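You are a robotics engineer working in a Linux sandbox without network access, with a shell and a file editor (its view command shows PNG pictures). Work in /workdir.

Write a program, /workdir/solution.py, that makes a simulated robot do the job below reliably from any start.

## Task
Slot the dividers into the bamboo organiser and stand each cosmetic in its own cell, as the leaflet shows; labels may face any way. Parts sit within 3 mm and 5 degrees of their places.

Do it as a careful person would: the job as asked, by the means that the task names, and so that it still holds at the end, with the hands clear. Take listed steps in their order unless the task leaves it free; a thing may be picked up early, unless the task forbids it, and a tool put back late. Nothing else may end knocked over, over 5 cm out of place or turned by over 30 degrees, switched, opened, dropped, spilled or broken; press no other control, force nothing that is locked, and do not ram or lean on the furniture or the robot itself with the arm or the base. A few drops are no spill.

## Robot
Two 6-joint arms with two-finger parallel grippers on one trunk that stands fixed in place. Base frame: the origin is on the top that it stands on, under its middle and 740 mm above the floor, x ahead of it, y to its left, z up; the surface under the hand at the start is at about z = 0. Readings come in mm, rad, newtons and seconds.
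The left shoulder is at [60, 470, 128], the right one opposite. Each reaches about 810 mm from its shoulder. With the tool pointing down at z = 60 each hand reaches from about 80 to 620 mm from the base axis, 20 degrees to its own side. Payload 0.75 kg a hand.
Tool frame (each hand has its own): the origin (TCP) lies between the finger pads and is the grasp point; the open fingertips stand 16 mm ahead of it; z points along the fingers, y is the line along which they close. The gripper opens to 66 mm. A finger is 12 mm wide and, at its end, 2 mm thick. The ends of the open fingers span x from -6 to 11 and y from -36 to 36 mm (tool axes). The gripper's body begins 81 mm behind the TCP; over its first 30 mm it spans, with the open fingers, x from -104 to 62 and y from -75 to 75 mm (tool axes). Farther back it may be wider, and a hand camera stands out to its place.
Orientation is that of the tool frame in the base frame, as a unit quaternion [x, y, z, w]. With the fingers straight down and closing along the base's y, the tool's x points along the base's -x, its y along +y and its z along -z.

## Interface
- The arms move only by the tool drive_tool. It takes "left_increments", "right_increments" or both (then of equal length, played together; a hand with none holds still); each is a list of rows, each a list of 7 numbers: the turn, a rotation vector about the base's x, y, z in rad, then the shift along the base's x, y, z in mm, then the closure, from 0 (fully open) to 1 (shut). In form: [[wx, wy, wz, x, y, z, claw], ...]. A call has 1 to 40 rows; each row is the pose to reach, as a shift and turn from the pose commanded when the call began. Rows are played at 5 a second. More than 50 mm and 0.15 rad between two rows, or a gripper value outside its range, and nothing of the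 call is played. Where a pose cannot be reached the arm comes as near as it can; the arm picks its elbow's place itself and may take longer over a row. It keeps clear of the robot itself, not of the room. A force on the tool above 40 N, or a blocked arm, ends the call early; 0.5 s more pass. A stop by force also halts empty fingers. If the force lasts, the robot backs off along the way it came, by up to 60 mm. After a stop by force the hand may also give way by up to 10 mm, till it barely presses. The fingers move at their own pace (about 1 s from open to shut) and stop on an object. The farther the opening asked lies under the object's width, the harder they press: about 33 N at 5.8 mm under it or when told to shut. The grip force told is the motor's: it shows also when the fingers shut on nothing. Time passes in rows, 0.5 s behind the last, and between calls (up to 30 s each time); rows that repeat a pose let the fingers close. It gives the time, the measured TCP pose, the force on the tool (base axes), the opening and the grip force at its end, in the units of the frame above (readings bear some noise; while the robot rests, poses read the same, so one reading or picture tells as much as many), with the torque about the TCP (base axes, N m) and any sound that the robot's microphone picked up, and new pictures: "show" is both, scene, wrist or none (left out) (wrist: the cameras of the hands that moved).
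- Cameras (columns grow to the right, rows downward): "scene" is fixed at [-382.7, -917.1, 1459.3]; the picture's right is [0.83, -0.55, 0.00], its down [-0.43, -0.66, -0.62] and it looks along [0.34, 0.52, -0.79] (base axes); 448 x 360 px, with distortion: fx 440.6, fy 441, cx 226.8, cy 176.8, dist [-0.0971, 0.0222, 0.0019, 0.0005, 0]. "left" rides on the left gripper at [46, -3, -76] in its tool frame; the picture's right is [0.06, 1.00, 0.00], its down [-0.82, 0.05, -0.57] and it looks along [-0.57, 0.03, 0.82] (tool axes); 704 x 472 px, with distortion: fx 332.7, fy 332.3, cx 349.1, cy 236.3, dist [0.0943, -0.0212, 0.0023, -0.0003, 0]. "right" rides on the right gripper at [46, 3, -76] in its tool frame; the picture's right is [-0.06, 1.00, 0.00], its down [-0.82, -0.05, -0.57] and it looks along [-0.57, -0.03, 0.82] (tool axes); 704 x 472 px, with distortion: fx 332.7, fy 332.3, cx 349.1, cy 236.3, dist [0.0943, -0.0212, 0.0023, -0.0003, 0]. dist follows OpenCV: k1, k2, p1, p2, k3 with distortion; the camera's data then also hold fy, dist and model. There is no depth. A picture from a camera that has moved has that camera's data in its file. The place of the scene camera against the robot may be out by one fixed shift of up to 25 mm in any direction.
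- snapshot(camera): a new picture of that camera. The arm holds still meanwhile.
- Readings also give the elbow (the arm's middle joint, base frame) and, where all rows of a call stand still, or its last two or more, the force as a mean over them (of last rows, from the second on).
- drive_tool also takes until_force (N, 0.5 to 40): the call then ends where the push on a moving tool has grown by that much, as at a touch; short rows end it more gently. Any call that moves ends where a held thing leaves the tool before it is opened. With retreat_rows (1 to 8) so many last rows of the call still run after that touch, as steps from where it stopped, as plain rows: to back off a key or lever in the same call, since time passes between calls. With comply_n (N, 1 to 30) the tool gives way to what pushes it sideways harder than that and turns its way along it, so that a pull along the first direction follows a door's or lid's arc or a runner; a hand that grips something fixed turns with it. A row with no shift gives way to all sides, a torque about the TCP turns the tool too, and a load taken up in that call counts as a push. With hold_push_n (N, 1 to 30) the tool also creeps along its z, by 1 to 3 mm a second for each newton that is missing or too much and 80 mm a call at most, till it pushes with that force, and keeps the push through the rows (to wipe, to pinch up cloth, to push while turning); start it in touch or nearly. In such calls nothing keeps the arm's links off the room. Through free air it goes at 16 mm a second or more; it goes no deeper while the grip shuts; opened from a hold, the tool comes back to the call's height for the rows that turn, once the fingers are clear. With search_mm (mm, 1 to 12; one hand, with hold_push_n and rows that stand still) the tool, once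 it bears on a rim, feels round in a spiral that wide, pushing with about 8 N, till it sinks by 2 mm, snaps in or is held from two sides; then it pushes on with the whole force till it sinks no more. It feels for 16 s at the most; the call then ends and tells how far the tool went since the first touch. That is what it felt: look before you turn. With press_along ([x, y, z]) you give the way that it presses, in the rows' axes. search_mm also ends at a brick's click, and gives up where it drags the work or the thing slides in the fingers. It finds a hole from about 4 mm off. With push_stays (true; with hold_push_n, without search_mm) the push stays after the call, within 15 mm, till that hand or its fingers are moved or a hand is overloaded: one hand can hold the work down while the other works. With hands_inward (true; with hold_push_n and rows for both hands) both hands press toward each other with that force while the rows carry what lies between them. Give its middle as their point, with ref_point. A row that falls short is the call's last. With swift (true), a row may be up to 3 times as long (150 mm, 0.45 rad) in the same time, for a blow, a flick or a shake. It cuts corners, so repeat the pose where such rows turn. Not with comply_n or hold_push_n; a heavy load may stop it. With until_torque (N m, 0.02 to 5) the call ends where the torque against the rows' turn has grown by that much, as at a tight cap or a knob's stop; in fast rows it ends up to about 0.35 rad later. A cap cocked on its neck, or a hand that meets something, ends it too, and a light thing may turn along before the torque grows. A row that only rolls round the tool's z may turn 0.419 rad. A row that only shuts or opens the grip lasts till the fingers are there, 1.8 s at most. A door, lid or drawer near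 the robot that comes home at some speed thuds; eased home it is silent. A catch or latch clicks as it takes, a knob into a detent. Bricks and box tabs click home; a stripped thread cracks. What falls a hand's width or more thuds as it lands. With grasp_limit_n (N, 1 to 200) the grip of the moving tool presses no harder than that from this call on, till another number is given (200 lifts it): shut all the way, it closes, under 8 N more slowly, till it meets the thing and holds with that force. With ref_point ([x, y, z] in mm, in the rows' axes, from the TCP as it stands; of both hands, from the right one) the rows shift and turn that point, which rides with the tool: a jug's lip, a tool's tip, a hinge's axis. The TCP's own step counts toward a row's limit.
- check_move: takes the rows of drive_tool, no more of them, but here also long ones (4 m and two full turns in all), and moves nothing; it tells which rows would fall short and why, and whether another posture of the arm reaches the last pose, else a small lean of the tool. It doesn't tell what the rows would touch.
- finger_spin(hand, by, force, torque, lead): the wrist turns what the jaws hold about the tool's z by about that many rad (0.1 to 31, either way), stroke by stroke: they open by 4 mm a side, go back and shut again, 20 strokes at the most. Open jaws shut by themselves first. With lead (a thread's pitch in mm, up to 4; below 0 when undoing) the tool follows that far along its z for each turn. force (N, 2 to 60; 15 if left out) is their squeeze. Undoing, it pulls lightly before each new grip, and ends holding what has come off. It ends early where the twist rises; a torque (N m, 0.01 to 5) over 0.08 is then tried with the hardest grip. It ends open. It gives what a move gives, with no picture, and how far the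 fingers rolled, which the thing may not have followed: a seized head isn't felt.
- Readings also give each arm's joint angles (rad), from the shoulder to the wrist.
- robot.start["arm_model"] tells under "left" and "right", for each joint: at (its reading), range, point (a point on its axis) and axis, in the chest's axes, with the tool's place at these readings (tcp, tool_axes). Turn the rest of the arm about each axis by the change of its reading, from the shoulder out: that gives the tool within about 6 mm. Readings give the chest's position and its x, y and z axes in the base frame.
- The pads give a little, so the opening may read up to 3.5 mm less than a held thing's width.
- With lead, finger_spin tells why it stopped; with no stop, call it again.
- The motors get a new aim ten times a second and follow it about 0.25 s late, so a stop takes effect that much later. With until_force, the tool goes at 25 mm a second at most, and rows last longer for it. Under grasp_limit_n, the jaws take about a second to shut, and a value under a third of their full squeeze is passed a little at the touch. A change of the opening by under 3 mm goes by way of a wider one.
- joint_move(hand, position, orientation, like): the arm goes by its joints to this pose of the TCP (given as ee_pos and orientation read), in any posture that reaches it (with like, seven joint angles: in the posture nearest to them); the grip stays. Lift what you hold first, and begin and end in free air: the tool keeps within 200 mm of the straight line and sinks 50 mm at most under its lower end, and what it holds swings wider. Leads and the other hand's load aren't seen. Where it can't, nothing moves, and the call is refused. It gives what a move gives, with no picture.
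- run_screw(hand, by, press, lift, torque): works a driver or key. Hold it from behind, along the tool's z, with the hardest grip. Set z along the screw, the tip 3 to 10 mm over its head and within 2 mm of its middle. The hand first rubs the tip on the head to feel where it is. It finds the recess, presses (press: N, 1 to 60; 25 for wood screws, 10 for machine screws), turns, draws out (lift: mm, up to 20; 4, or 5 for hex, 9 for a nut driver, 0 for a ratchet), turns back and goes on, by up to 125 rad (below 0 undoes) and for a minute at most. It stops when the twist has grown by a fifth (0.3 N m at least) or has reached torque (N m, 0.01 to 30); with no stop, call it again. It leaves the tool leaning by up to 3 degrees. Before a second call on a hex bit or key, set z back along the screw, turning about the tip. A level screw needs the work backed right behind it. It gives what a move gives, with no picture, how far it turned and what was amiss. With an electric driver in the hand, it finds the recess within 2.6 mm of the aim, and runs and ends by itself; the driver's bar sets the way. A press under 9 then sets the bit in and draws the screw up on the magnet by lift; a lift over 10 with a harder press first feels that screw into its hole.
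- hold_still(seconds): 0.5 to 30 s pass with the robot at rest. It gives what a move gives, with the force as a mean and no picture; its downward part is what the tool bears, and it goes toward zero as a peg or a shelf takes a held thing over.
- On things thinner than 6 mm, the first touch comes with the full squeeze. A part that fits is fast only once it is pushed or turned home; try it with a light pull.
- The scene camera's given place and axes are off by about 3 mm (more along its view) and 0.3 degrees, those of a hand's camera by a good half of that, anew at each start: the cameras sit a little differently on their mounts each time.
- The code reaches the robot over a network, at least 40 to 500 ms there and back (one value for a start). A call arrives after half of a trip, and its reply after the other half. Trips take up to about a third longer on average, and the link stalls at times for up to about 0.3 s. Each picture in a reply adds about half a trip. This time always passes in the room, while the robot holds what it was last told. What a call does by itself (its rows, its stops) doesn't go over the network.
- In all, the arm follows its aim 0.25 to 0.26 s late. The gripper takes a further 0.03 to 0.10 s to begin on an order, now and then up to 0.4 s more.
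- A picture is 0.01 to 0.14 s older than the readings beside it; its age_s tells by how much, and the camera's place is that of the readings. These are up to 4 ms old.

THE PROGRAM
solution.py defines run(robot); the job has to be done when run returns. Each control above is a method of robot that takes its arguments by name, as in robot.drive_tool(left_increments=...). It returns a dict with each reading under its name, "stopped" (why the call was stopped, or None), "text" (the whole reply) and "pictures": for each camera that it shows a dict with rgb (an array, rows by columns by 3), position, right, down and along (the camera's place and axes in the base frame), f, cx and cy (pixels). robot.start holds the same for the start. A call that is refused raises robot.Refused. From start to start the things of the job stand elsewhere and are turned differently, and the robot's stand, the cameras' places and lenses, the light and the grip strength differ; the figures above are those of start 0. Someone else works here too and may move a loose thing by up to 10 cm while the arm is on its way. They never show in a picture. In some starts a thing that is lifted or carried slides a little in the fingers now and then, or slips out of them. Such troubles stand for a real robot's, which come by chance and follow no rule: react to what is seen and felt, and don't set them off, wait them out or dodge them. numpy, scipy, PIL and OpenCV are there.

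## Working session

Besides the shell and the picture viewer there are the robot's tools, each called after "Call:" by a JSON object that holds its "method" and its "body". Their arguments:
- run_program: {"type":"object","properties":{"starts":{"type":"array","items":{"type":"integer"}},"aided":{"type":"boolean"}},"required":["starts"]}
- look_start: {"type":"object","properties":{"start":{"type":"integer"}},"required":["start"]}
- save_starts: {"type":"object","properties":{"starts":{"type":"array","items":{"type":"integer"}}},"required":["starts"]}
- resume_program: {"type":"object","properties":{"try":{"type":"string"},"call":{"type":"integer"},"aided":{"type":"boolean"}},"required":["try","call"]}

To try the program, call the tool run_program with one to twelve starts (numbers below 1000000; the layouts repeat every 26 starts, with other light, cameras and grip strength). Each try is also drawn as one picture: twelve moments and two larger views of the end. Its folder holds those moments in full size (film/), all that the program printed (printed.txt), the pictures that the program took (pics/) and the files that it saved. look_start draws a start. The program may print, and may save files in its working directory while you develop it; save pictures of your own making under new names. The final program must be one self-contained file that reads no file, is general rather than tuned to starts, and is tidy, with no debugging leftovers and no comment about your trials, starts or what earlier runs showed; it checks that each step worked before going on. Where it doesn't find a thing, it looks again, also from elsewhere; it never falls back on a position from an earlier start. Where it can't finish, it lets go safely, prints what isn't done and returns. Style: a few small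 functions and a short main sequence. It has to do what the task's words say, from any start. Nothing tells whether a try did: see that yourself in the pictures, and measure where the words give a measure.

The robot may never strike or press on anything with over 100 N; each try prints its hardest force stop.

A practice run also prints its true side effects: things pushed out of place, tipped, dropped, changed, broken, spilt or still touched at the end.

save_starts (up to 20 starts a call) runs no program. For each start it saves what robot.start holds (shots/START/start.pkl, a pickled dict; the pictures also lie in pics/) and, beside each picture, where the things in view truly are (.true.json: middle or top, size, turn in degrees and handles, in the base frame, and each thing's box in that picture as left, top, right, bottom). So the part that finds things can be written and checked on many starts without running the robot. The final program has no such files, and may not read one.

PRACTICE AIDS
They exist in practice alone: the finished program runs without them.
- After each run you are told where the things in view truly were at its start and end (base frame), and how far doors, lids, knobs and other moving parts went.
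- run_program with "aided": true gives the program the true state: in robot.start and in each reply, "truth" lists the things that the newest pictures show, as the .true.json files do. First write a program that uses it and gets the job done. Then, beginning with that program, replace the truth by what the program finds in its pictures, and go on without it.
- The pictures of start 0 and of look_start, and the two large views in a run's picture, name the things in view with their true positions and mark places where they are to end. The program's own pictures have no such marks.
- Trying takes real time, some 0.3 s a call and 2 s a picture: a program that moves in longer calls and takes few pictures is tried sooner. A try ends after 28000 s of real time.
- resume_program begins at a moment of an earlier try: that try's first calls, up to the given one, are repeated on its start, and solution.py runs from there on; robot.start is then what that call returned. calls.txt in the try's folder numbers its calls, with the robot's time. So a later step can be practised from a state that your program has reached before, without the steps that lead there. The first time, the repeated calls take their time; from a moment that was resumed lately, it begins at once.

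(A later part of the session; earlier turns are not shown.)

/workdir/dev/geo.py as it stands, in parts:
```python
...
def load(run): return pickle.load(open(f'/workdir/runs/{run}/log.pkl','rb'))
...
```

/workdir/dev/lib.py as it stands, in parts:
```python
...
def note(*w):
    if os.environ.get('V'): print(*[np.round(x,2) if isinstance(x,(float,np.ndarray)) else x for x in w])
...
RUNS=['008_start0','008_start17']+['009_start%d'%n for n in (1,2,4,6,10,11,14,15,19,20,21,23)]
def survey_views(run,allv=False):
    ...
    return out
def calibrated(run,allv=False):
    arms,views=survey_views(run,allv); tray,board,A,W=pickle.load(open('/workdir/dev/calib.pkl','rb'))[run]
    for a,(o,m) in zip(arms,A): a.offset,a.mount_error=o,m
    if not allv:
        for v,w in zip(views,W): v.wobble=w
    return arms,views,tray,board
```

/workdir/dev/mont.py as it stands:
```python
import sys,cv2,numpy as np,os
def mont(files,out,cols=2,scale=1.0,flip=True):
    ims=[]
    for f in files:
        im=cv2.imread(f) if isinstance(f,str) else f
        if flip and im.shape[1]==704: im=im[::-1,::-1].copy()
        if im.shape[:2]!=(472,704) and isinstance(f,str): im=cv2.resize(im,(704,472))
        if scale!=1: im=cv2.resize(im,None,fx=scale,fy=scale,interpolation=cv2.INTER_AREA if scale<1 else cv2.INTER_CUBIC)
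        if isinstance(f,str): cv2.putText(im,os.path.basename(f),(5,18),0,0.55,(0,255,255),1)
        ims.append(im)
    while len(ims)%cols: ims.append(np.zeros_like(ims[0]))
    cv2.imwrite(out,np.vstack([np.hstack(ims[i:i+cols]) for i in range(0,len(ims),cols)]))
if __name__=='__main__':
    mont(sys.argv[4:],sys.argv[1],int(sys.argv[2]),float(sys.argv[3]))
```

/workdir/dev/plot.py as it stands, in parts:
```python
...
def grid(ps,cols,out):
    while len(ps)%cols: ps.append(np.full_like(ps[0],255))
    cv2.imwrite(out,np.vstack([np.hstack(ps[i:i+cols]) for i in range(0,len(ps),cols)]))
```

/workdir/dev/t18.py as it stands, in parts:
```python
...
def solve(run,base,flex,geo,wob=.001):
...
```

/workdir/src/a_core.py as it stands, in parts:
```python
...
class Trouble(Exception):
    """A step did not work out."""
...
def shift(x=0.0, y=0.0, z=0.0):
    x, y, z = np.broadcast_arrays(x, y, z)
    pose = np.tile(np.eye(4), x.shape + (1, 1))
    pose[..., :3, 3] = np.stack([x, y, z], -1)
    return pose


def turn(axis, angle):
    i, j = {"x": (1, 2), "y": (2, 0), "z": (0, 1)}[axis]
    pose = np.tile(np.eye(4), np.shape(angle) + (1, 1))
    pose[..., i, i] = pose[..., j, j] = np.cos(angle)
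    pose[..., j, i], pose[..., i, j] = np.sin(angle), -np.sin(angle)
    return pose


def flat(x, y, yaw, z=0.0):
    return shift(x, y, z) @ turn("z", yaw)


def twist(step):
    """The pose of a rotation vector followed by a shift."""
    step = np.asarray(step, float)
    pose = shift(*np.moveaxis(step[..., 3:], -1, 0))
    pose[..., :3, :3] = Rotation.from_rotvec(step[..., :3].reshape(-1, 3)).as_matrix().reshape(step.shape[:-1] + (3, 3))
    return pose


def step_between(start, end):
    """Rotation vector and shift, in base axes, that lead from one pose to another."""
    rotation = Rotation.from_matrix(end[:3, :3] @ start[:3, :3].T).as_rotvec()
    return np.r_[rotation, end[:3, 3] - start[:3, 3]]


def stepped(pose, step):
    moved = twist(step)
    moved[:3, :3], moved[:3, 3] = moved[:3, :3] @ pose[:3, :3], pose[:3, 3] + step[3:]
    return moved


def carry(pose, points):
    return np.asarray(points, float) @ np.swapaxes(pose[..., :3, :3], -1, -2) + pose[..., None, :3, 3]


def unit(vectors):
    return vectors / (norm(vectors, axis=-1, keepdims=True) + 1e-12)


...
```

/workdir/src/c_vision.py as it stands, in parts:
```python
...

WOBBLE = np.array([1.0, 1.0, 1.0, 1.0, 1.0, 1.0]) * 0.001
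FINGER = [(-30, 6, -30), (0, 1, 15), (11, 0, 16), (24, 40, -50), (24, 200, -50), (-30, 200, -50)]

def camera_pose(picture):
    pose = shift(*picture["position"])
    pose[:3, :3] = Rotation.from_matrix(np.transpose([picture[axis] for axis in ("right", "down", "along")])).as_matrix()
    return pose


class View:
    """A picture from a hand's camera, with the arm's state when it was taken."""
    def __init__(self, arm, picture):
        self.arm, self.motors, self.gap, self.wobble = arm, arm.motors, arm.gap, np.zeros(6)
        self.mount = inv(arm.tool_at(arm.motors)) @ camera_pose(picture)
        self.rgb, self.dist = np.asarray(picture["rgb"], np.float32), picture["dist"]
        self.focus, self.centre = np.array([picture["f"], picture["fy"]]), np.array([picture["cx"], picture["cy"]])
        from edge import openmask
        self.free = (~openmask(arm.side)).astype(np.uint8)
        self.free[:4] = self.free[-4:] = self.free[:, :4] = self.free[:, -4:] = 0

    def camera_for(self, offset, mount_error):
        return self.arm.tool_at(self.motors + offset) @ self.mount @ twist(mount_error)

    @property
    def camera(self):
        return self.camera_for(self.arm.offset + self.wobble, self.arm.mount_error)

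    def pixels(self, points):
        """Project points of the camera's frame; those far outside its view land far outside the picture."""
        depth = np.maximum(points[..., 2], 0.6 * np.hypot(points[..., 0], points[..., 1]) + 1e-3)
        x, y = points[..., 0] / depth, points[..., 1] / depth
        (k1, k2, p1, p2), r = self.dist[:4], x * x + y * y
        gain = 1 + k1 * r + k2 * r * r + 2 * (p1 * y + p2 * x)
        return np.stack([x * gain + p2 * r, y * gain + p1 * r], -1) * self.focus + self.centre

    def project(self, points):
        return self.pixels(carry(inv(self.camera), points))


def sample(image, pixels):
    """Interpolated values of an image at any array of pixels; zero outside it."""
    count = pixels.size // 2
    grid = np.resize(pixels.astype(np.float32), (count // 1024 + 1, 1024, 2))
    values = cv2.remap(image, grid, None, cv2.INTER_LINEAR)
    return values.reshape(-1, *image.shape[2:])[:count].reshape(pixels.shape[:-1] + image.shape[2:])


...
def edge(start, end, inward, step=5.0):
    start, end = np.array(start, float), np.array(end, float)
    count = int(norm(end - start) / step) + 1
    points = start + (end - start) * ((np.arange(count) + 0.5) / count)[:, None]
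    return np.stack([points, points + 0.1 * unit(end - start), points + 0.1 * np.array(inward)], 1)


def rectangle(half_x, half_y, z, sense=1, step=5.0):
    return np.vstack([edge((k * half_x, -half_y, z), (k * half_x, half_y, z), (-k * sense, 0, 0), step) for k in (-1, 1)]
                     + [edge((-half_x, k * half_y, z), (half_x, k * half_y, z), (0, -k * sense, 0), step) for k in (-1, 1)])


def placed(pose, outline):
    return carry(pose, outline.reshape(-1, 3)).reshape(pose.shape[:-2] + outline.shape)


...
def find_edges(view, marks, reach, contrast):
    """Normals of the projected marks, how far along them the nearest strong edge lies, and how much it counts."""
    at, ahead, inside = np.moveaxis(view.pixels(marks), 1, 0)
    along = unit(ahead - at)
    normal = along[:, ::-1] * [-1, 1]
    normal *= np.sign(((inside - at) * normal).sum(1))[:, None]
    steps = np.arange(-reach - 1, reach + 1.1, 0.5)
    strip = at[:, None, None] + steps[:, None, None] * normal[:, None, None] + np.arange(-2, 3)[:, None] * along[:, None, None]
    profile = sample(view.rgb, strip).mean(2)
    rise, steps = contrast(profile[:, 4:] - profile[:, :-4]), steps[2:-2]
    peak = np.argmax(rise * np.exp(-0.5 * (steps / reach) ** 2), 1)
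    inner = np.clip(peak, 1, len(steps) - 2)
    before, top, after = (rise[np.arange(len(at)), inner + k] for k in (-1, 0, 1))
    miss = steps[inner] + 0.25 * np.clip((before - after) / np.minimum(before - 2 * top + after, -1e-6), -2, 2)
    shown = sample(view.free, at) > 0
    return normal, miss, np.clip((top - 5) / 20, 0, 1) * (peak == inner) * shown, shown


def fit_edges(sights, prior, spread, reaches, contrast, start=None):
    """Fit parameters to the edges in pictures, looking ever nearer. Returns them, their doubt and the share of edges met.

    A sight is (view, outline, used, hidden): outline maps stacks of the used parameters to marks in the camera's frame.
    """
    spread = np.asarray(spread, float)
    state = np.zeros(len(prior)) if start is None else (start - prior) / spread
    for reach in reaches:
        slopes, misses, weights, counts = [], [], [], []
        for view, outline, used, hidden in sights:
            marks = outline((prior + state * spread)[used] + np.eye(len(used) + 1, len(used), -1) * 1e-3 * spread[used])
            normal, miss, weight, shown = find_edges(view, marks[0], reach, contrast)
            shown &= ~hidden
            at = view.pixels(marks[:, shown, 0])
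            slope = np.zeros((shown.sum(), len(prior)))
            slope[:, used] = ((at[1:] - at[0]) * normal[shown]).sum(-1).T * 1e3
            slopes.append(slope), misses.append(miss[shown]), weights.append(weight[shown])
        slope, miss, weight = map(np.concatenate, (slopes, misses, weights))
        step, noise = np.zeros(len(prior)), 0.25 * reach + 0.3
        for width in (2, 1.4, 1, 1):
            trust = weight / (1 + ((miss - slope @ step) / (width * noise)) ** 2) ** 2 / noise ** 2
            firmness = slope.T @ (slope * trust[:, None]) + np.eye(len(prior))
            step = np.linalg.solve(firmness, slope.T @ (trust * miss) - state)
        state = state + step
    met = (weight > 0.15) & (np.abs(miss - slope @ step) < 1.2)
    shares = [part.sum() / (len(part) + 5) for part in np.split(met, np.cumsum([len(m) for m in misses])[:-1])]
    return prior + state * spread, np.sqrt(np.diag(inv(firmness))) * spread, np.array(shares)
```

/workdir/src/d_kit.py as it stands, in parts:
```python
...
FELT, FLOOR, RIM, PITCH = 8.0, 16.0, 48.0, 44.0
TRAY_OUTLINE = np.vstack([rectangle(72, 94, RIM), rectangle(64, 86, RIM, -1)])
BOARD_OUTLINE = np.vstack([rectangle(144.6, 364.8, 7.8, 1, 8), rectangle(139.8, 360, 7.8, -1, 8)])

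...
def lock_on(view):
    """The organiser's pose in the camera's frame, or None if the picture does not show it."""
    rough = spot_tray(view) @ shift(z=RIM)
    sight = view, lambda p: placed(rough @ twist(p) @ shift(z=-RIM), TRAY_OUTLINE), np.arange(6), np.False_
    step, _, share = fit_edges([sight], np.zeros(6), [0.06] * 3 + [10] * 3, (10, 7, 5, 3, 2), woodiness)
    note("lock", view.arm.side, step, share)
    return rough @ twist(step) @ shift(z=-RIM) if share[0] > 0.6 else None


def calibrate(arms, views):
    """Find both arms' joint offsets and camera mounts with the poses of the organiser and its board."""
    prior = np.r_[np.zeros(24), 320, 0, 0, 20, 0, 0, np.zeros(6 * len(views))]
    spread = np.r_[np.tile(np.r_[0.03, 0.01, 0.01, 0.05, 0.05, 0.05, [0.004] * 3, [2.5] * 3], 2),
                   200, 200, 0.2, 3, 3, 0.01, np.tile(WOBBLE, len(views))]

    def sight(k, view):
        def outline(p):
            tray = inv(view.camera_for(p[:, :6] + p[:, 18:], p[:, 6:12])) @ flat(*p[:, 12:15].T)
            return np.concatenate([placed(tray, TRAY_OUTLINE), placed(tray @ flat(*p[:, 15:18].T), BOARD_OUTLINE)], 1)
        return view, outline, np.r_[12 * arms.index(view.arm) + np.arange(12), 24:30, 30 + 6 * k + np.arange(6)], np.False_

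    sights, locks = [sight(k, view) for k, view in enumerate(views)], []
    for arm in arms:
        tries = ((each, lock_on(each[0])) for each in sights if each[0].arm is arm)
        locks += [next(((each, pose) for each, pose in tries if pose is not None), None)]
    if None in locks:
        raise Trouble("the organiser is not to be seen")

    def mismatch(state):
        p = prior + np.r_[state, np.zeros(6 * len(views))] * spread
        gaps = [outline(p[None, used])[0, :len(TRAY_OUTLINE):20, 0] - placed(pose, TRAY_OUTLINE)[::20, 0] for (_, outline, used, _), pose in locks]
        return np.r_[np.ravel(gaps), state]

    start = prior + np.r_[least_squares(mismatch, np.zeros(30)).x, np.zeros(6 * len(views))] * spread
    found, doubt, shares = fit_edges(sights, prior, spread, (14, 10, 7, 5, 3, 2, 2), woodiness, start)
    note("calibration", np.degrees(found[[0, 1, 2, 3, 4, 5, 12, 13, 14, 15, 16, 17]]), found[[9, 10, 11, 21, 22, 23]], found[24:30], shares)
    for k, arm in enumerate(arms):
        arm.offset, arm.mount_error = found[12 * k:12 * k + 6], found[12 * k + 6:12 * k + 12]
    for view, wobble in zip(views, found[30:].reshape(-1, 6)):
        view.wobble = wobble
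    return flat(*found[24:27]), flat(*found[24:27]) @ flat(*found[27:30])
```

```bash
cd /workdir; cat > src/b_arm.py <<'E'
# ---------------------------------------------------------------- arms

UPPER_ARM, FOREARM, HAND, OPENING = shift(59.55, 0, 300), 300.0, 199.7, 66.0
JOINT_LOW = np.array([-2.95, -1.7, 0.36, -2.0, 0.35, -2.95])
JOINT_HIGH = np.array([2.95, 1.17, 2.95, 2.0, 2.13, 2.95])
FRICTION = np.array([0.0045, 0.011, 0.0055, 0.0015, 0.001, 0.005])
LEVER = np.array([200.0, 200.0, 200.0, 1.0, 1.0, 1.0])
# How far an arm may differ from its readings: joint offsets, the seat of its base, the seat of its camera.
ARM_DOUBT = np.r_[0.015, 0.007, 0.005, 0.04, 0.03, 0.04, 0.005, 0.005, 1e-4, 1, 2, 3, 0.003, 0.003, 0.003, 1.5, 1.5, 2.5]


class Arm:
    """One arm. Joint angles are always the motors' readings; poses are true ones unless called as read."""

    def __init__(self, robot, side):
        self.robot, self.side, self.sign = robot, side, 1 if side == "right" else -1
        self.shoulder, self.error, self.closure = shift(60, -470 * self.sign, 128), np.zeros(18), 0.0
        self.read(robot.start)
        self.mount = inv(self.as_read(self.q)) @ camera_pose(robot.start["pictures"][side])
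        self.aim = self.as_read(self.q - self.sag(self.q))

    def links(self, q, error=None):
        """Poses of the elbow, the wrist and the tool."""
        error = self.error if error is None else error
        q, sign, base = np.moveaxis(q + error[..., :6], -1, 0), self.sign, self.shoulder @ twist(error[..., 6:12])
        elbow = base @ turn("z", sign * q[0]) @ turn("y", q[1]) @ UPPER_ARM @ turn("y", q[2])
        wrist = elbow @ shift(z=FOREARM) @ turn("z", sign * q[3]) @ turn("y", q[4])
        return elbow, wrist, wrist @ turn("z", sign * q[5]) @ shift(z=HAND)

    def tool_at(self, q):
        return self.links(q)[2]

    def as_read(self, q):
        return self.links(q, np.zeros(18))[2]

    @property
    def tool(self):
        return self.tool_at(self.q)

    def joints_for(self, tool):
        tool = inv(self.shoulder @ twist(self.error[6:12])) @ tool
        x, y, z = np.moveaxis(tool[..., :3, 3] - HAND * tool[..., :3, 2], -1, 0)
        upper, crank = norm(UPPER_ARM[:3, 3]), np.arctan2(UPPER_ARM[0, 3], UPPER_ARM[2, 3])
        bend = np.arccos(np.clip((x * x + y * y + z * z - upper ** 2 - FOREARM ** 2) / (2 * upper * FOREARM), -1, 1))
        waist = np.arctan2(y, x)
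        lean = np.arctan2(np.hypot(x, y), z) - np.arctan2(FOREARM * np.sin(bend), upper + FOREARM * np.cos(bend))
        rest = turn("y", -lean - bend) @ turn("z", -waist) @ tool
        return np.stack([self.sign * waist, lean - crank, bend + crank,
                         self.sign * np.arctan2(rest[..., 1, 2], rest[..., 0, 2]),
                         np.arccos(np.clip(rest[..., 2, 2], -1, 1)),
                         self.sign * np.arctan2(rest[..., 2, 1], -rest[..., 2, 0])], -1) - self.error[:6]

    def sag(self, q):
        """How far the soft joints give under the arm's own weight."""
        outward = [np.cos(q[0]), self.sign * np.sin(q[0]), 0]
        elbow, wrist, tool = ((link - self.shoulder)[:3, 3] @ outward for link in self.links(q, np.zeros(18)))
        outer = 0.45 * (elbow + wrist) + 0.5 * wrist + 0.4 * tool
        return np.array([0, 2.7e-5 * (0.4 * elbow + outer), 1.9e-5 * (outer - 1.8 * elbow), 0, 0, 0])

    def read(self, reply):
        tool = shift(*reply[self.side + "_ee_pos"])
        tool[:3, :3] = Rotation.from_quat(reply[self.side + "_orientation"]).as_matrix()
        self.q = np.delete(reply[self.side + "_joint angles"], 2)
        self.refine(tool)
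        self.gap, self.force = reply[self.side + "_finger_gap"], np.array(reply[self.side + "_force"])

    def refine(self, tool):
        """Correct the coarse joint angles by the finer reading of the tool's pose."""
        here = self.as_read(self.q)
        slopes = np.array([step_between(here, near) for near in self.as_read(self.q + 1e-4 * np.eye(6))]) * LEVER / 1e-4
        self.q = self.q + np.linalg.solve(slopes @ slopes.T + 1e4 * np.eye(6), slopes @ (step_between(here, tool) * LEVER))

    def look(self):
        picture = self.robot.snapshot(camera=self.side)["pictures"][self.side]
        self.refine(camera_pose(picture) @ inv(self.mount))
        return View(self, picture)

    def send(self, aims, closures, **options):
        """Play commanded poses; raises Trouble if the robot ends the call early."""
        for first in range(0, len(aims), 40):
            part = list(zip(aims, closures))[first:first + 40]
            rows = [[*map(float, step_between(self.aim, aim)), float(closure)] for aim, closure in part]
            reply = self.robot.drive_tool(**{self.side + "_increments": rows}, **options)
            self.read(reply)
            self.aim, self.closure = part[-1]
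            if reply["stopped"] or "out of reach" in reply["text"]:
                self.aim = self.as_read(self.q - self.sag(self.q))
                raise Trouble(f"the {self.side} arm stopped short ({reply['stopped'] or 'out of reach'})")

    def follow(self, path, pace=30.0, learn=0.5):
        """Go through joint angles at pace mm a row, pushing through the joints' friction and then easing off.

        The share learn of the miss at the end is put down to an error in the commanded pose.
        """
        corners = np.vstack([self.q, path])
        fine = np.vstack([corners[:1], *(np.linspace(a, b, 11)[1:] for a, b in zip(corners, corners[1:]))])
        travel = norm(np.diff(self.tool_at(fine)[:, :3, 3], axis=0), axis=1)
        length = np.r_[0, np.cumsum(np.maximum(travel, 220 * norm(np.diff(fine, axis=0), axis=1)) + 1e-9)]
        stops = np.linspace(0, length[-1], int(length[-1] / pace) + 2)
        way = np.stack([np.interp(stops, length, angles) for angles in fine.T], 1)
        goals = list(zip(way[1:], FRICTION * np.clip(np.diff(way, axis=0) / 0.001, -1, 1)))
        goals += [goals[-1]] * 2 + [(way[-1], 0)]
        self.send([self.as_read(q - self.sag(q) + push) for q, push in goals], [self.closure] * len(goals))
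        miss = step_between(self.as_read(way[-1]), self.as_read(self.q))
        self.aim = stepped(self.aim, learn * miss)
        return miss

    def line(self, goal, start=None):
        """Joint angles along the straight way to a tool pose."""
        start = self.tool if start is None else start
        step = step_between(start, goal)
        count = int(norm(step * LEVER) / 15) + 1
        return self.joints_for(np.array([stepped(start, step * k / count) for k in range(1, count + 1)]))

    def glide(self, goal, pace=15.0, learn=0.5):
        return self.follow(self.line(goal), pace, learn)

    def settle(self, goal, within=1.0, tries=6):
        """Repeat the move to a tool pose until the readings agree with it."""
        for _ in range(tries):
            if norm(step_between(goal, self.tool) * LEVER * [0.4, 0.4, 0.4, 1, 1, 1]) < within:
                return
            self.glide(goal)

    def set_gap(self, gap, rows=1):
        """Open or shut the fingers without moving the hand."""
        closures = np.linspace(self.closure, np.clip(1 - gap / OPENING, 0, 1), rows + 1)[1:]
        self.send([self.aim] * (rows + 1), [*closures, closures[-1]])


def slack(q):
    """How far joint angles stay inside their useful range."""
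    return np.minimum(q - JOINT_LOW, JOINT_HIGH - q).min(-1)
E
python - <<'E'
s=open('src/c_vision.py').read()
s=s.replace("WOBBLE = np.array([1.0, 1.0, 1.0, 1.0, 1.0, 1.0]) * 0.001\n","")
s=s.replace('''        self.arm, self.motors, self.gap, self.wobble = arm, arm.motors, arm.gap, np.zeros(6)
        self.mount = inv(arm.tool_at(arm.motors)) @ camera_pose(picture)
''','''        self.arm, self.q, self.gap = arm, arm.q, arm.gap
        self.mount = inv(arm.as_read(arm.q)) @ camera_pose(picture)
        self.camera = self.camera_for(arm.error)
''')
a=s.index('    def camera_for'); b=s.index('    def pixels')
s=s[:a]+'''    def camera_for(self, error):
        return self.arm.links(self.q, error)[2] @ self.mount @ twist(error[..., 12:])

'''+s[b:]
open('src/c_vision.py','w').write(s)
s=open('src/d_kit.py').read()
s=s.replace("np.vstack([rectangle(144.6, 364.8, 7.8, 1, 8), rectangle(139.8, 360, 7.8, -1, 8)])","rectangle(139.2, 359.4, 7.4, -1)")
s=s.replace("rectangle(72, 94, RIM), rectangle(64, 86, RIM, -1)","rectangle(72.1, 94.1, RIM), rectangle(63.9, 85.9, RIM, -1)")
s=s[:s.index('def calibrate')]+'''def calibrate(arms, views):
    """Find how both arms differ from their readings, along with the poses of the organiser and its board."""
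    prior = np.r_[np.zeros(36), 320, 0, 0, 20, 0, 0]
    spread = np.r_[ARM_DOUBT, ARM_DOUBT, 200, 200, 0.2, 3, 3, 0.01]

    def sight(view):
        def outline(p):
            tray = inv(view.camera_for(p[:, :18])) @ flat(*p[:, 18:21].T)
            return np.concatenate([placed(tray, TRAY_OUTLINE), placed(tray @ flat(*p[:, 21:].T), BOARD_OUTLINE)], 1)
        return view, outline, np.r_[18 * arms.index(view.arm) + np.arange(18), 36:42], np.False_

    def first_lock(arm):
        for view in views:
            if view.arm is arm and (pose := lock_on(view)) is not None:
                return sight(view), placed(pose, TRAY_OUTLINE)[::20, 0]
        raise Trouble(f"the {arm.side} camera does not find the organiser")

    def mismatch(state):
        p = prior + state * spread
        return np.r_[np.ravel([outline(p[None, used])[0, ::20, 0][:len(rim)] - rim for (_, outline, used, _), rim in locks]), state]

    locks = [first_lock(arm) for arm in arms]
    start = prior + least_squares(mismatch, np.zeros(42)).x * spread
    found, doubt, shares = fit_edges([sight(view) for view in views], prior, spread, (14, 10, 7, 5, 3, 2, 2), woodiness, start)
    note("calibration", np.degrees(found[[0, 1, 2, 3, 4, 5, 18, 19, 20, 21, 22, 23]]), found[36:], shares)
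    for arm, error in zip(arms, found[:36].reshape(2, 18)):
        arm.error = error
    for view in views:
        view.camera = view.camera_for(view.arm.error)
    return flat(*found[36:39]), flat(*found[36:39]) @ flat(*found[39:])
'''
open('src/d_kit.py','w').write(s)
s=open('dev/lib.py').read()
s=s[:s.index('def calibrated')]+'''def calibrated(run,allv=False):
    arms,views=survey_views(run,allv); tray,board,A=pickle.load(open('/workdir/dev/calib.pkl','rb'))[run]
    for a,e in zip(arms,A): a.error=e
    for v in views: v.camera=v.camera_for(v.arm.error)
    return arms,views,tray,board
'''
open('dev/lib.py','w').write(s)
E
cd dev; cat > t16.py <<'E'
from lib import *
import time
res={}; X=[]
for run in RUNS:
    arms,views=survey_views(run); t=time.time(); tray,board=calibrate(arms,views); O=np.vstack([placed(tray,TRAY_OUTLINE),placed(board,BOARD_OUTLINE)]); M=[]
    for v in views:
        n,miss,w,shown=find_edges(v,placed(inv(v.camera),O),2,woodiness); M.append(np.median(abs(miss[w>.3])) if (w>.3).any() else 0)
    print(run,'%.1fs'%(time.time()-t),tray[:2,3],(inv(tray)@board)[:2,3],'miss %.2f %.2f'%(np.mean(M),np.max(M)),*[(a.error[6:]*np.tile([57.3]*3+[1]*3,2)).round(1)[[0,1,3,4,5,9,10,11]] for a in arms])
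    res[run]=(tray,board,[a.error for a in arms]); X+=[a.error for a in arms]
pickle.dump(res,open('calib.pkl','wb'))
E
python t16.py | tr -s ' '
```

```text
008_start0 2.4s [294.95 16.47] [19.9 -0.03] miss 0.15 0.24 [ 0.1 0.2 0. -0.8 1.3 -0.1 -0.2 -3.5] [-0.2 0.1 -0. 0.8 4.7 -1.5 -0.4 -0.9]
008_start17 1.7s [343.16 17.92] [19.92 0.01] miss 0.13 0.26 [ 0.2 -0. -0.1 -0.5 1.1 1.6 -0.3 0.9] [-0.1 -0.5 0.1 0.5 3.9 1.4 -0.6 -0.2]
009_start1 1.7s [340.23 21.11] [19.76 -0.09] miss 0.21 0.41 [-0. 0.5 0.1 1.3 1.8 -0.8 -1.8 -2.1] [ 0.1 0.2 -0.1 -1.3 3.5 1.1 -2.7 2.6]
009_start2 1.8s [350.9 14.95] [19.99 0.1 ] miss 0.13 0.26 [ 0.2 0. 0. -1.1 0.6 -0. 1.1 1.3] [-0.3 0.4 -0. 1.1 3.1 1.3 -1.3 -0.7]
009_start4 1.8s [301.84 69.94] [19.91 0.08] miss 0.11 0.17 [ 0.3 0. 0. -1.1 2. 1. -0.3 0.1] [ 0.1 -0.1 -0. 1.1 -1.8 0.5 -0.3 0.8]
009_start6 1.8s [294.94 70.89] [19.95 0.3 ] miss 0.13 0.28 [ 0.3 -0.1 -0. -0.1 1.6 -1.5 -0.4 1.8] [ 0. 0.1 0. 0.1 0.8 -0.6 1.7 -2.2]
009_start10 1.8s [294.69 66.74] [19.91 0.17] miss 0.13 0.22 [-0.2 0.3 0. 2.1 1. 1.5 1.2 1.3] [-0.1 -0.1 -0. -2.1 1.8 -1.4 -0.3 -0.6]
009_start11 1.8s [350.07 15.29] [19.95 -0.04] miss 0.14 0.19 [ 0. -0.7 0. -1.2 1.3 1.4 -1.9 -1.1] [-0.4 -0.1 -0. 1.2 1. 1.4 1.6 0.8]
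009_start14 1.8s [340.52 72.45] [19.97 0.24] miss 0.12 0.19 [ 0.4 0.1 -0. -0.9 -1.3 0.2 0.7 -0.7] [ 0.2 -0.6 0. 0.9 2.3 -0.2 -1.2 -2.3]
009_start15 2.3s [346.6 17.36] [19.97 0.1 ] miss 0.12 0.19 [ 0.3 -0.4 -0.1 1.3 2.1 1.6 0.1 4.4] [ 0.2 0.4 0.1 -1.3 0.6 2. 0.3 -1.6]
009_start19 1.9s [339.67 70.05] [19.92 0.12] miss 0.11 0.19 [ 0. 0.2 -0.1 2.5 1.8 -2.4 -0.9 -0.7] [ 0.1 -0.3 0.1 -2.5 0.3 -0.1 1.6 1. ]
009_start20 2.9s [342.33 71.84] [19.97 0.27] miss 0.12 0.16 [ 0.2 -0.3 -0.1 -2. -0.1 0.9 -0.3 4.5] [-0.1 0. 0.1 1.9 -0.3 0.1 0.1 2.6]
009_start21 2.2s [294.59 66.57] [20.02 0.15] miss 0.13 0.21 [ 0.3 -0. -0.2 0.4 3.4 0.4 -1.1 2. ] [ 0.2 0.1 0.2 -0.4 0.5 -0.2 -1.2 5.3]
009_start23 2.5s [294.66 22.34] [19.86 0.11] miss 0.15 0.32 [ 0.5 -0.1 0. -0.4 -3.2 -0.4 0.3 -1.9] [-0.1 -0.1 -0. 0.4 1.9 0.1 0.5 0.4]
```

```bash
cd /workdir; sed -i 's/1e-4, 1, 2, 3, 0.003/1e-4, 2, 2, 3, 0.003/' src/b_arm.py; cd dev; cat > t19.py <<'E'
from lib import *
from mont import mont
V=[]
for run in RUNS[:2]:
    arms,views,tray,board=calibrated(run,True); V+=views[7:13]+views[22:]
def toolcam(v): return inv(v.arm.mount@twist(v.arm.error[12:]))
def back(v,uv,depth):
    n=cv2.undistortPoints(np.array([[uv]],float),np.array([[v.focus[0],0,v.centre[0]],[0,v.focus[1],v.centre[1]],[0,0,1]]),np.array(v.dist))[0,0]
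    return carry(inv(toolcam(v)),[np.r_[n,1]*depth])[0]
def tri(uv0,uv1,a=0,b=5):
    f=lambda p:np.r_[V[a].pixels(carry(toolcam(V[a]),[p*[1,-1,1]-[0,V[a].gap/2,0]]))[0]-uv0,V[b].pixels(carry(toolcam(V[b]),[p*[1,-1,1]-[0,V[b].gap/2,0]]))[0]-uv1]
    return least_squares(f,[0,0,0.]).x
P=np.array([tri((125,471),(302,471)),tri((244,186),(344,191)),tri((239,156),(343,162)),tri((170,168),(298,182))]); print(P)
def marks(v,p):
    out=[]
    for s in(-1,1):
        Q=p.reshape(-1,4,3)*[1,s,1]+[0,s*v.gap/2,0]
        for k,n,inw in((0,30,(0,s,0)),(1,6,(0,s,0)),(2,14,(-1,0,0))):
            t=np.linspace(.12,.9,n)[:,None]; a=Q[:,k,None]+t*(Q[:,k+1,None]-Q[:,k,None]); d=unit(Q[:,k+1,None]-Q[:,k,None])
            out.append(np.stack([a,a+.1*d,a+.1*np.array(inw)],2))
    m=np.concatenate(out,1); return carry(toolcam(v),m.reshape(-1,3)).reshape(m.shape)
dark=lambda c:-c.sum(-1)/2
for v in V: v.free[:]=1
p,d,sh=fit_edges([(v,lambda p,v=v:marks(v,p),np.arange(12),np.False_) for v in V],P.ravel(),np.full(12,2.),(8,6,4,3,2,2),dark); print(p.reshape(4,3),sh)
ims=[]
for v in (V[0],V[5],V[8],V[18],V[22],V[15]):
    im=np.uint8(255*(v.rgb[:,:,::-1]/255)**.6).copy()
    for q in v.pixels(marks(v,p[None])[0,:,0]): cv2.circle(im,tuple(np.round(q).astype(int)),1,(0,255,0),-1)
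    ims.append(im)
mont(ims,'../v/a.png',3,.9,False)
for run in RUNS:
    arms,views,tray,board=calibrated(run); out=[]
    for a in arms:
        S=[v for v in views if v.arm is a]
        for v in S: v.free[:]=1
        def mk(x,v):
            m=marks(v,p[None])[0]; return placed(toolcam(v)@twist(x)@inv(toolcam(v)),m)
        x,d,sh=fit_edges([(v,lambda x,v=v:mk(x,v),np.arange(6),np.False_) for v in S],np.zeros(6),[.0001,.0001,.0001,2,2,2],(8,6,4,3,2,2),dark); out+=[x[3:],sh.mean().round(2)]
    print(run,*out)
E
python t19.py
```

```text
[[-22.16   5.38 -51.9 ]
 [  0.54   0.15  14.08]
 [  9.29   0.93  15.89]
 [ 11.9   11.87  -2.44]]
[[-28.     7.46 -49.58]
 [ -2.59   0.5   20.72]
 [  8.     0.56  20.92]
 [ 12.45  11.6   -2.46]] [0.37 0.61 0.56 0.5  0.48 0.48 0.61 0.6  0.49 0.61 0.61 0.61 0.1  0.1  0.01 0.03 0.03 0.28 0.48 0.46 0.45 0.48 0.47 0.48]
008_start0 [ 1.02 -0.38 -3.19] 0.84 [ 0.56  0.38 -1.37] 0.89
008_start17 [ 0.32  1.08 -3.13] 0.82 [ 0.43  0.36 -0.55] 0.88
009_start1 [ 1.51 -0.27 -3.02] 0.84 [ 0.49  0.6  -0.62] 0.89
009_start2 [ 0.83  1.2  -3.31] 0.86 [-0.24  0.3  -0.92] 0.89
009_start4 [ 0.19  0.78 -1.95] 0.86 [ 0.44 -0.02 -4.47] 0.9
009_start6 [ 1.16  0.87 -2.67] 0.86 [-0.12  0.54 -3.5 ] 0.91
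009_start10 [-0.52 -0.57 -1.82] 0.89 [ 0.38  0.64 -1.96] 0.89
009_start11 [ 0.27 -0.29 -1.95] 0.81 [ 0.68  0.28 -3.51] 0.89
009_start14 [ 1.01  0.93 -4.62] 0.86 [-0.32 -0.02 -1.94] 0.9
009_start15 [ 0.26 -0.43 -3.74] 0.83 [ 0.81  0.17 -3.76] 0.89
009_start19 [ 0.05 -0.74 -1.88] 0.84 [ 0.95  0.58 -3.74] 0.87
009_start20 [ 1.45  0.43 -2.47] 0.86 [ 0.13  1.03 -3.92] 0.89
009_start21 [-0.31  1.01 -2.46] 0.86 [ 0.29 -0.07 -2.73] 0.76
009_start23 [ 1.82  0.75 -5.31] 0.87 [-0.05  0.28 -2.65] 0.9
```

View /workdir/v/a.png

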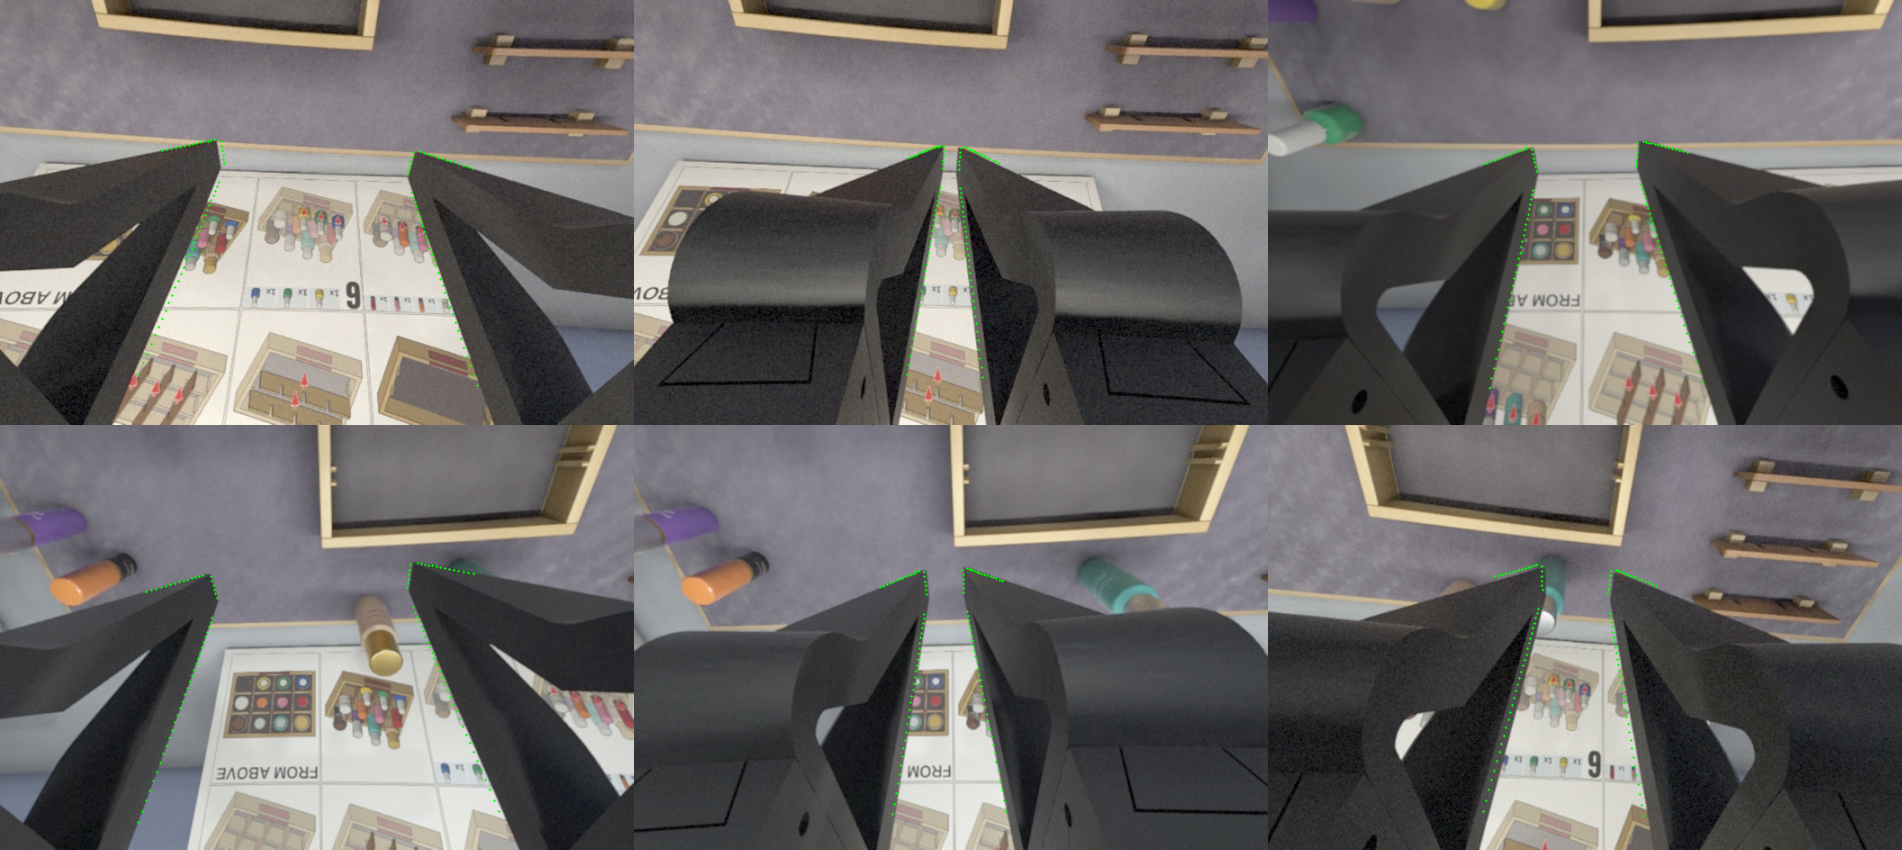

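```bash
cd /workdir/dev; cat > t20.py <<'E'
exec(open('t19.py').read().split("for v in V: v.free[:]=1")[0])
S=[]; k=0
for run in RUNS:
    arms,views,tray,board=calibrated(run,True)
    for a in arms:
        vs=[v for v in views if v.arm is a]; op=[v for v in vs if v.gap>64]; v=op[0]; v.rgb=np.median([u.rgb for u in op],0).astype(np.float32); v.gap=np.mean([u.gap for u in op])
        for u in [v]+[u for u in vs if u.gap<64]:
            u.free[:]=1
            def mk(x,u=u):
                m=marks(u,x[:,:12]); return np.einsum('kij,knmj->knmi',twist(x[:,12:])[:,:3,:3],m)+x[:,None,None,15:]
            S.append((u,mk,np.r_[0:12,12+6*k+np.arange(6)],np.False_))
        k+=1
P=np.array([[-22,5.4,-52],[0,.2,15.],[9.5,.6,16],[12,11.9,-2.4]])
p,d,sh=fit_edges(S,np.r_[P.ravel(),np.zeros(6*k)],np.r_[np.full(12,1.5),np.tile([.0015]*3+[.6,.6,1.2],k)],(10,8,8,6,6,4,4,3,3,2,2,2,2,2),dark)
print(p[:12].reshape(4,3),sh.round(2)); X=p[12:].reshape(-1,6); print(X.mean(0)*[57,57,57,1,1,1],X.std(0)*[57,57,57,1,1,1])
v=V[0]; print(tri((60,196),(245,208)),tri((0,208),(202,222))); 
for uv in ((150,213),(700,232),(560,233)):
    print([back(V[5],uv,d) for d in (25,30,35)])
E
python t20.py
```

```text
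[[-22.16   5.38 -51.9 ]
 [  0.54   0.15  14.08]
 [  9.29   0.93  15.89]
 [ 11.9   11.87  -2.44]]
[[-25.7    6.81 -50.5 ]
 [ -1.24  -0.06  16.57]
 [  9.06   0.04  16.83]
 [ 12.29  11.09  -2.81]] [0.95 0.93 0.95 0.95 0.92 0.95 0.95 0.95 0.92 0.93 0.95 0.9  0.95 0.93 0.95 0.95 0.95 0.93 0.95 0.94 0.95 0.95 0.94 0.93 0.95 0.95 0.95 0.95 0.94 0.95 0.95 0.95 0.95 0.95 0.95 0.95 0.95 0.95 0.95
 0.95 0.93 0.95 0.95 0.95 0.94 0.95 0.95 0.95]
[ 0.   -0.01 -0.03  0.34  0.02  0.14] [0.02 0.09 0.06 0.52 0.59 1.08]
[ 17.13  18.25 -25.91] [ 16.58  24.39 -30.02]
[array([ 35.22, -17.25, -57.21]), array([ 32.43, -20.01, -52.94]), array([ 29.65, -22.77, -48.68])]
[array([ 36.46,  21.91, -57.8 ]), array([ 33.93,  26.97, -53.66]), array([ 31.4 ,  32.04, -49.52])]
[array([ 35.83,  12.66, -57.9 ]), array([ 33.17,  15.87, -53.78]), array([ 30.51,  19.09, -49.66])]
```

```bash
cd /workdir; python - <<'E'
s=open('src/c_vision.py').read()
s=s.replace("FINGER = [(-30, 6, -30), (0, 1, 15), (11, 0, 16), (24, 40, -50), (24, 200, -50), (-30, 200, -50)]",
"""# A finger as its camera sees it, in the tool's frame with y counted from the pad.
FINGER = np.array([(-25.7, 6.8, -50.5), (-1.2, 0, 16.6), (9.1, 0, 16.8), (12.3, 11.1, -2.8),
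                   (15.5, 22, -22), (32.5, 60, -53.5), (0, 60, -90), (-33, 9, -70)])""")
a=s.index("        self.camera = self.camera_for(arm.error)"); b=s.index('    def camera_for')
s=s[:a]+'''        self.rgb, self.dist = np.asarray(picture["rgb"], np.float32), picture["dist"]
        self.focus, self.centre = np.array([picture["f"], picture["fy"]]), np.array([picture["cx"], picture["cy"]])
        self.align()

    def align(self):
        """Place the camera, and mask the fingers, by what is known of the arm."""
        self.camera, self.tool = self.camera_for(self.arm.error), self.arm.tool_at(self.q)
        self.free = np.ones(self.rgb.shape[:2], np.uint8)
        for finger in self.fingers():
            rim = np.linspace(finger, np.roll(finger, -1, 0), 8, axis=1).reshape(-1, 3)
            cv2.fillPoly(self.free, [self.project(carry(self.tool, rim)).astype(np.int32)], 0)
        self.free = cv2.erode(self.free, np.ones((9, 9)), borderType=cv2.BORDER_CONSTANT, borderValue=0)

    def fingers(self):
        return [(FINGER + (0, self.gap / 2, 0)) * (1, side, 1) for side in (-1, 1)]

'''+s[b:]
s=s.replace('''        return self.pixels(carry(inv(self.camera), points))
''','''        return self.pixels(carry(inv(self.camera), points))

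    def shows(self, points):
        """Which points of the camera's frame are in the picture and clear of the fingers."""
        return sample(self.free, self.pixels(points)) > 0
''')
s=s.replace('''    shown = sample(view.free, at) > 0
    return normal, miss, np.clip((top - 5) / 20, 0, 1) * (peak == inner) * shown, shown
''','''    return normal, miss, np.clip((top - 5) / 20, 0, 1) * (peak == inner)
''')
s=s.replace("(view, outline, used, hidden): outline maps stacks of the used parameters to marks in the camera's frame.","(view, outline, used, shows): outline maps stacks of the used parameters to marks in the\n    camera's frame, and shows tells which of their points can be seen.")
a=s.index("        slopes, misses, weights, counts"); b=s.index("        slope, miss, weight = map")
s=s[:a]+'''        slopes, misses, weights = [], [], []
        for view, outline, used, shows in sights:
            marks = outline((prior + state * spread)[used] + np.eye(len(used) + 1, len(used), -1) * 1e-3 * spread[used])
            marks = marks[:, shows(marks[0, :, 0])]
            normal, miss, weight = find_edges(view, marks[0], reach, contrast)
            at, slope = view.pixels(marks[:, :, 0]), np.zeros((len(miss), len(prior)))
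            slope[:, used] = ((at[1:] - at[0]) * normal).sum(-1).T * 1e3
            slopes.append(slope), misses.append(miss), weights.append(weight)
'''+s[b:]
s=s.replace("    count = pixels.size // 2\n    grid = np.resize(pixels.astype(np.float32), (count // 1024 + 1, 1024, 2))\n","    count = pixels.size // 2\n    grid = np.zeros((count // 1024 + 1, 1024, 2), np.float32)\n    grid.reshape(-1, 2)[:count] = pixels.reshape(-1, 2)\n")
open('src/c_vision.py','w').write(s)
s=open('src/d_kit.py').read()
s=s.replace("np.arange(6), np.False_","np.arange(6), view.shows").replace("36:42], np.False_","36:42], view.shows")
s=s.replace("        view.camera = view.camera_for(view.arm.error)","        view.align()")
s=s.replace('''def calibrate(''','''def finger_sight(view, used):
    """The fingers' own edges, which tell how the camera sits on the hand."""
    marks = np.vstack([np.vstack([edge(0.6 * a + 0.4 * b, b, (0, -a[1], 0), 4), edge(b, c, (0, -a[1], 0), 3), edge(c, d, (30, 0, 0), 4)])
                       for a, b, c, d, *_ in view.fingers()])
    return view, lambda p: placed(inv(view.arm.mount @ twist(p)), marks), used, lambda points: np.full(len(points), True)


def calibrate(''')
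s=s.replace('''    found, doubt, shares = fit_edges([sight(view) for view in views], prior''','''    sights = [sight(view) for view in views] + [finger_sight(view, 18 * arms.index(view.arm) + np.arange(12, 18)) for view in views]
    found, doubt, shares = fit_edges(sights, prior''').replace("(14, 10, 7, 5, 3, 2, 2)","(14, 12, 10, 7, 5, 3, 2, 2)")
open('src/d_kit.py','w').write(s)
s=open('dev/lib.py').read().replace("v.camera=v.camera_for(v.arm.error)","v.align()"); open('dev/lib.py','w').write(s)
s=open('dev/t16.py').read().replace("n,miss,w,shown=find_edges(v,placed(inv(v.camera),O),2,woodiness);","m=placed(inv(v.camera),O); n,miss,w=find_edges(v,m[v.shows(m[:,0])],2,woodiness); f=finger_sight(v,0); _,fm,fw=find_edges(v,f[1](v.arm.error[12:]),3,woodiness); FM.append(np.median(abs(fm[fw>.2])));").replace("M=[]","M=[];FM=[]").replace("%(np.mean(M),np.max(M))","%(np.mean(M),np.max(M)),'fing %.2f'%np.max(FM)").replace("[[0,1,3,4,5,9,10,11]]","[[9,10,11]]")
open('dev/t16.py','w').write(s)
E
cd dev; python t16.py | tr -s ' '
```

```text
008_start0 2.0s [295.17 16.22] [19.83 0. ] miss 0.17 0.29 fing 0.29 [ 0.7 0.3 -3.4] [-1.9 0.5 -2.2]
008_start17 1.6s [342.85 18.35] [19.98 0.04] miss 0.17 0.32 fing 0.31 [ 0.4 -0.8 0.8] [ 0.8 0.8 -2.2]
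009_start1 2.1s [340.66 20.48] [19.79 -0.01] miss 0.25 0.60 fing 0.25 [-0.3 -0.7 -1.8] [ 0.5 -1.4 0.6]
009_start2 1.8s [350.32 14.86] [20.04 -0.1 ] miss 0.19 0.37 fing 0.24 [-1.4 1. 1.5] [ 0.8 -0.9 -2.7]
009_start4 1.8s [301.6 70.07] [19.9 -0. ] miss 0.14 0.23 fing 0.27 [ 0.2 -0.2 -0.9] [ 0.6 -1.4 1.9]
009_start6 1.5s [294.71 70.52] [19.83 0.11] miss 0.18 0.37 fing 0.24 [-2.4 0.2 1.9] [-1.1 0.6 -2.1]
009_start10 1.8s [294.68 67.03] [19.87 0.36] miss 0.18 0.32 fing 0.31 [ 2.4 0.8 -0.2] [-2.2 0.1 -1.4]
009_start11 1.7s [350.16 15.32] [19.93 -0. ] miss 0.14 0.21 fing 0.30 [ 1.5 -1.8 -1.9] [0.9 1.4 1.2]
009_start14 2.3s [340.08 72.01] [19.98 0.11] miss 0.17 0.39 fing 0.22 [-0.8 0.1 0.7] [-0.4 -1.6 -3.6]
009_start15 2.3s [346.61 17.71] [19.93 0.17] miss 0.12 0.18 fing 0.33 [ 2.1 -0.7 4.8] [ 2. -0. -0.8]
009_start19 2.2s [339.94 70.4 ] [19.9 0.17] miss 0.15 0.49 fing 0.27 [-1.7 -0.9 -1.7] [-0.7 1.6 1.8]
009_start20 2.6s [342.39 71.49] [19.95 0.19] miss 0.18 0.35 fing 0.25 [0.4 0.8 4.5] [-1.2 -0.8 3.1]
009_start21 1.6s [294.16 66.99] [20. 0.08] miss 0.16 0.40 fing 0.31 [-0.5 -1.8 1.1] [ 0.3 -1.6 5. ]
009_start23 1.8s [294.72 21.55] [19.76 -0.31] miss 0.18 0.50 fing 0.23 [-1.3 0.3 0.4] [-0.3 0. -0.2]
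```

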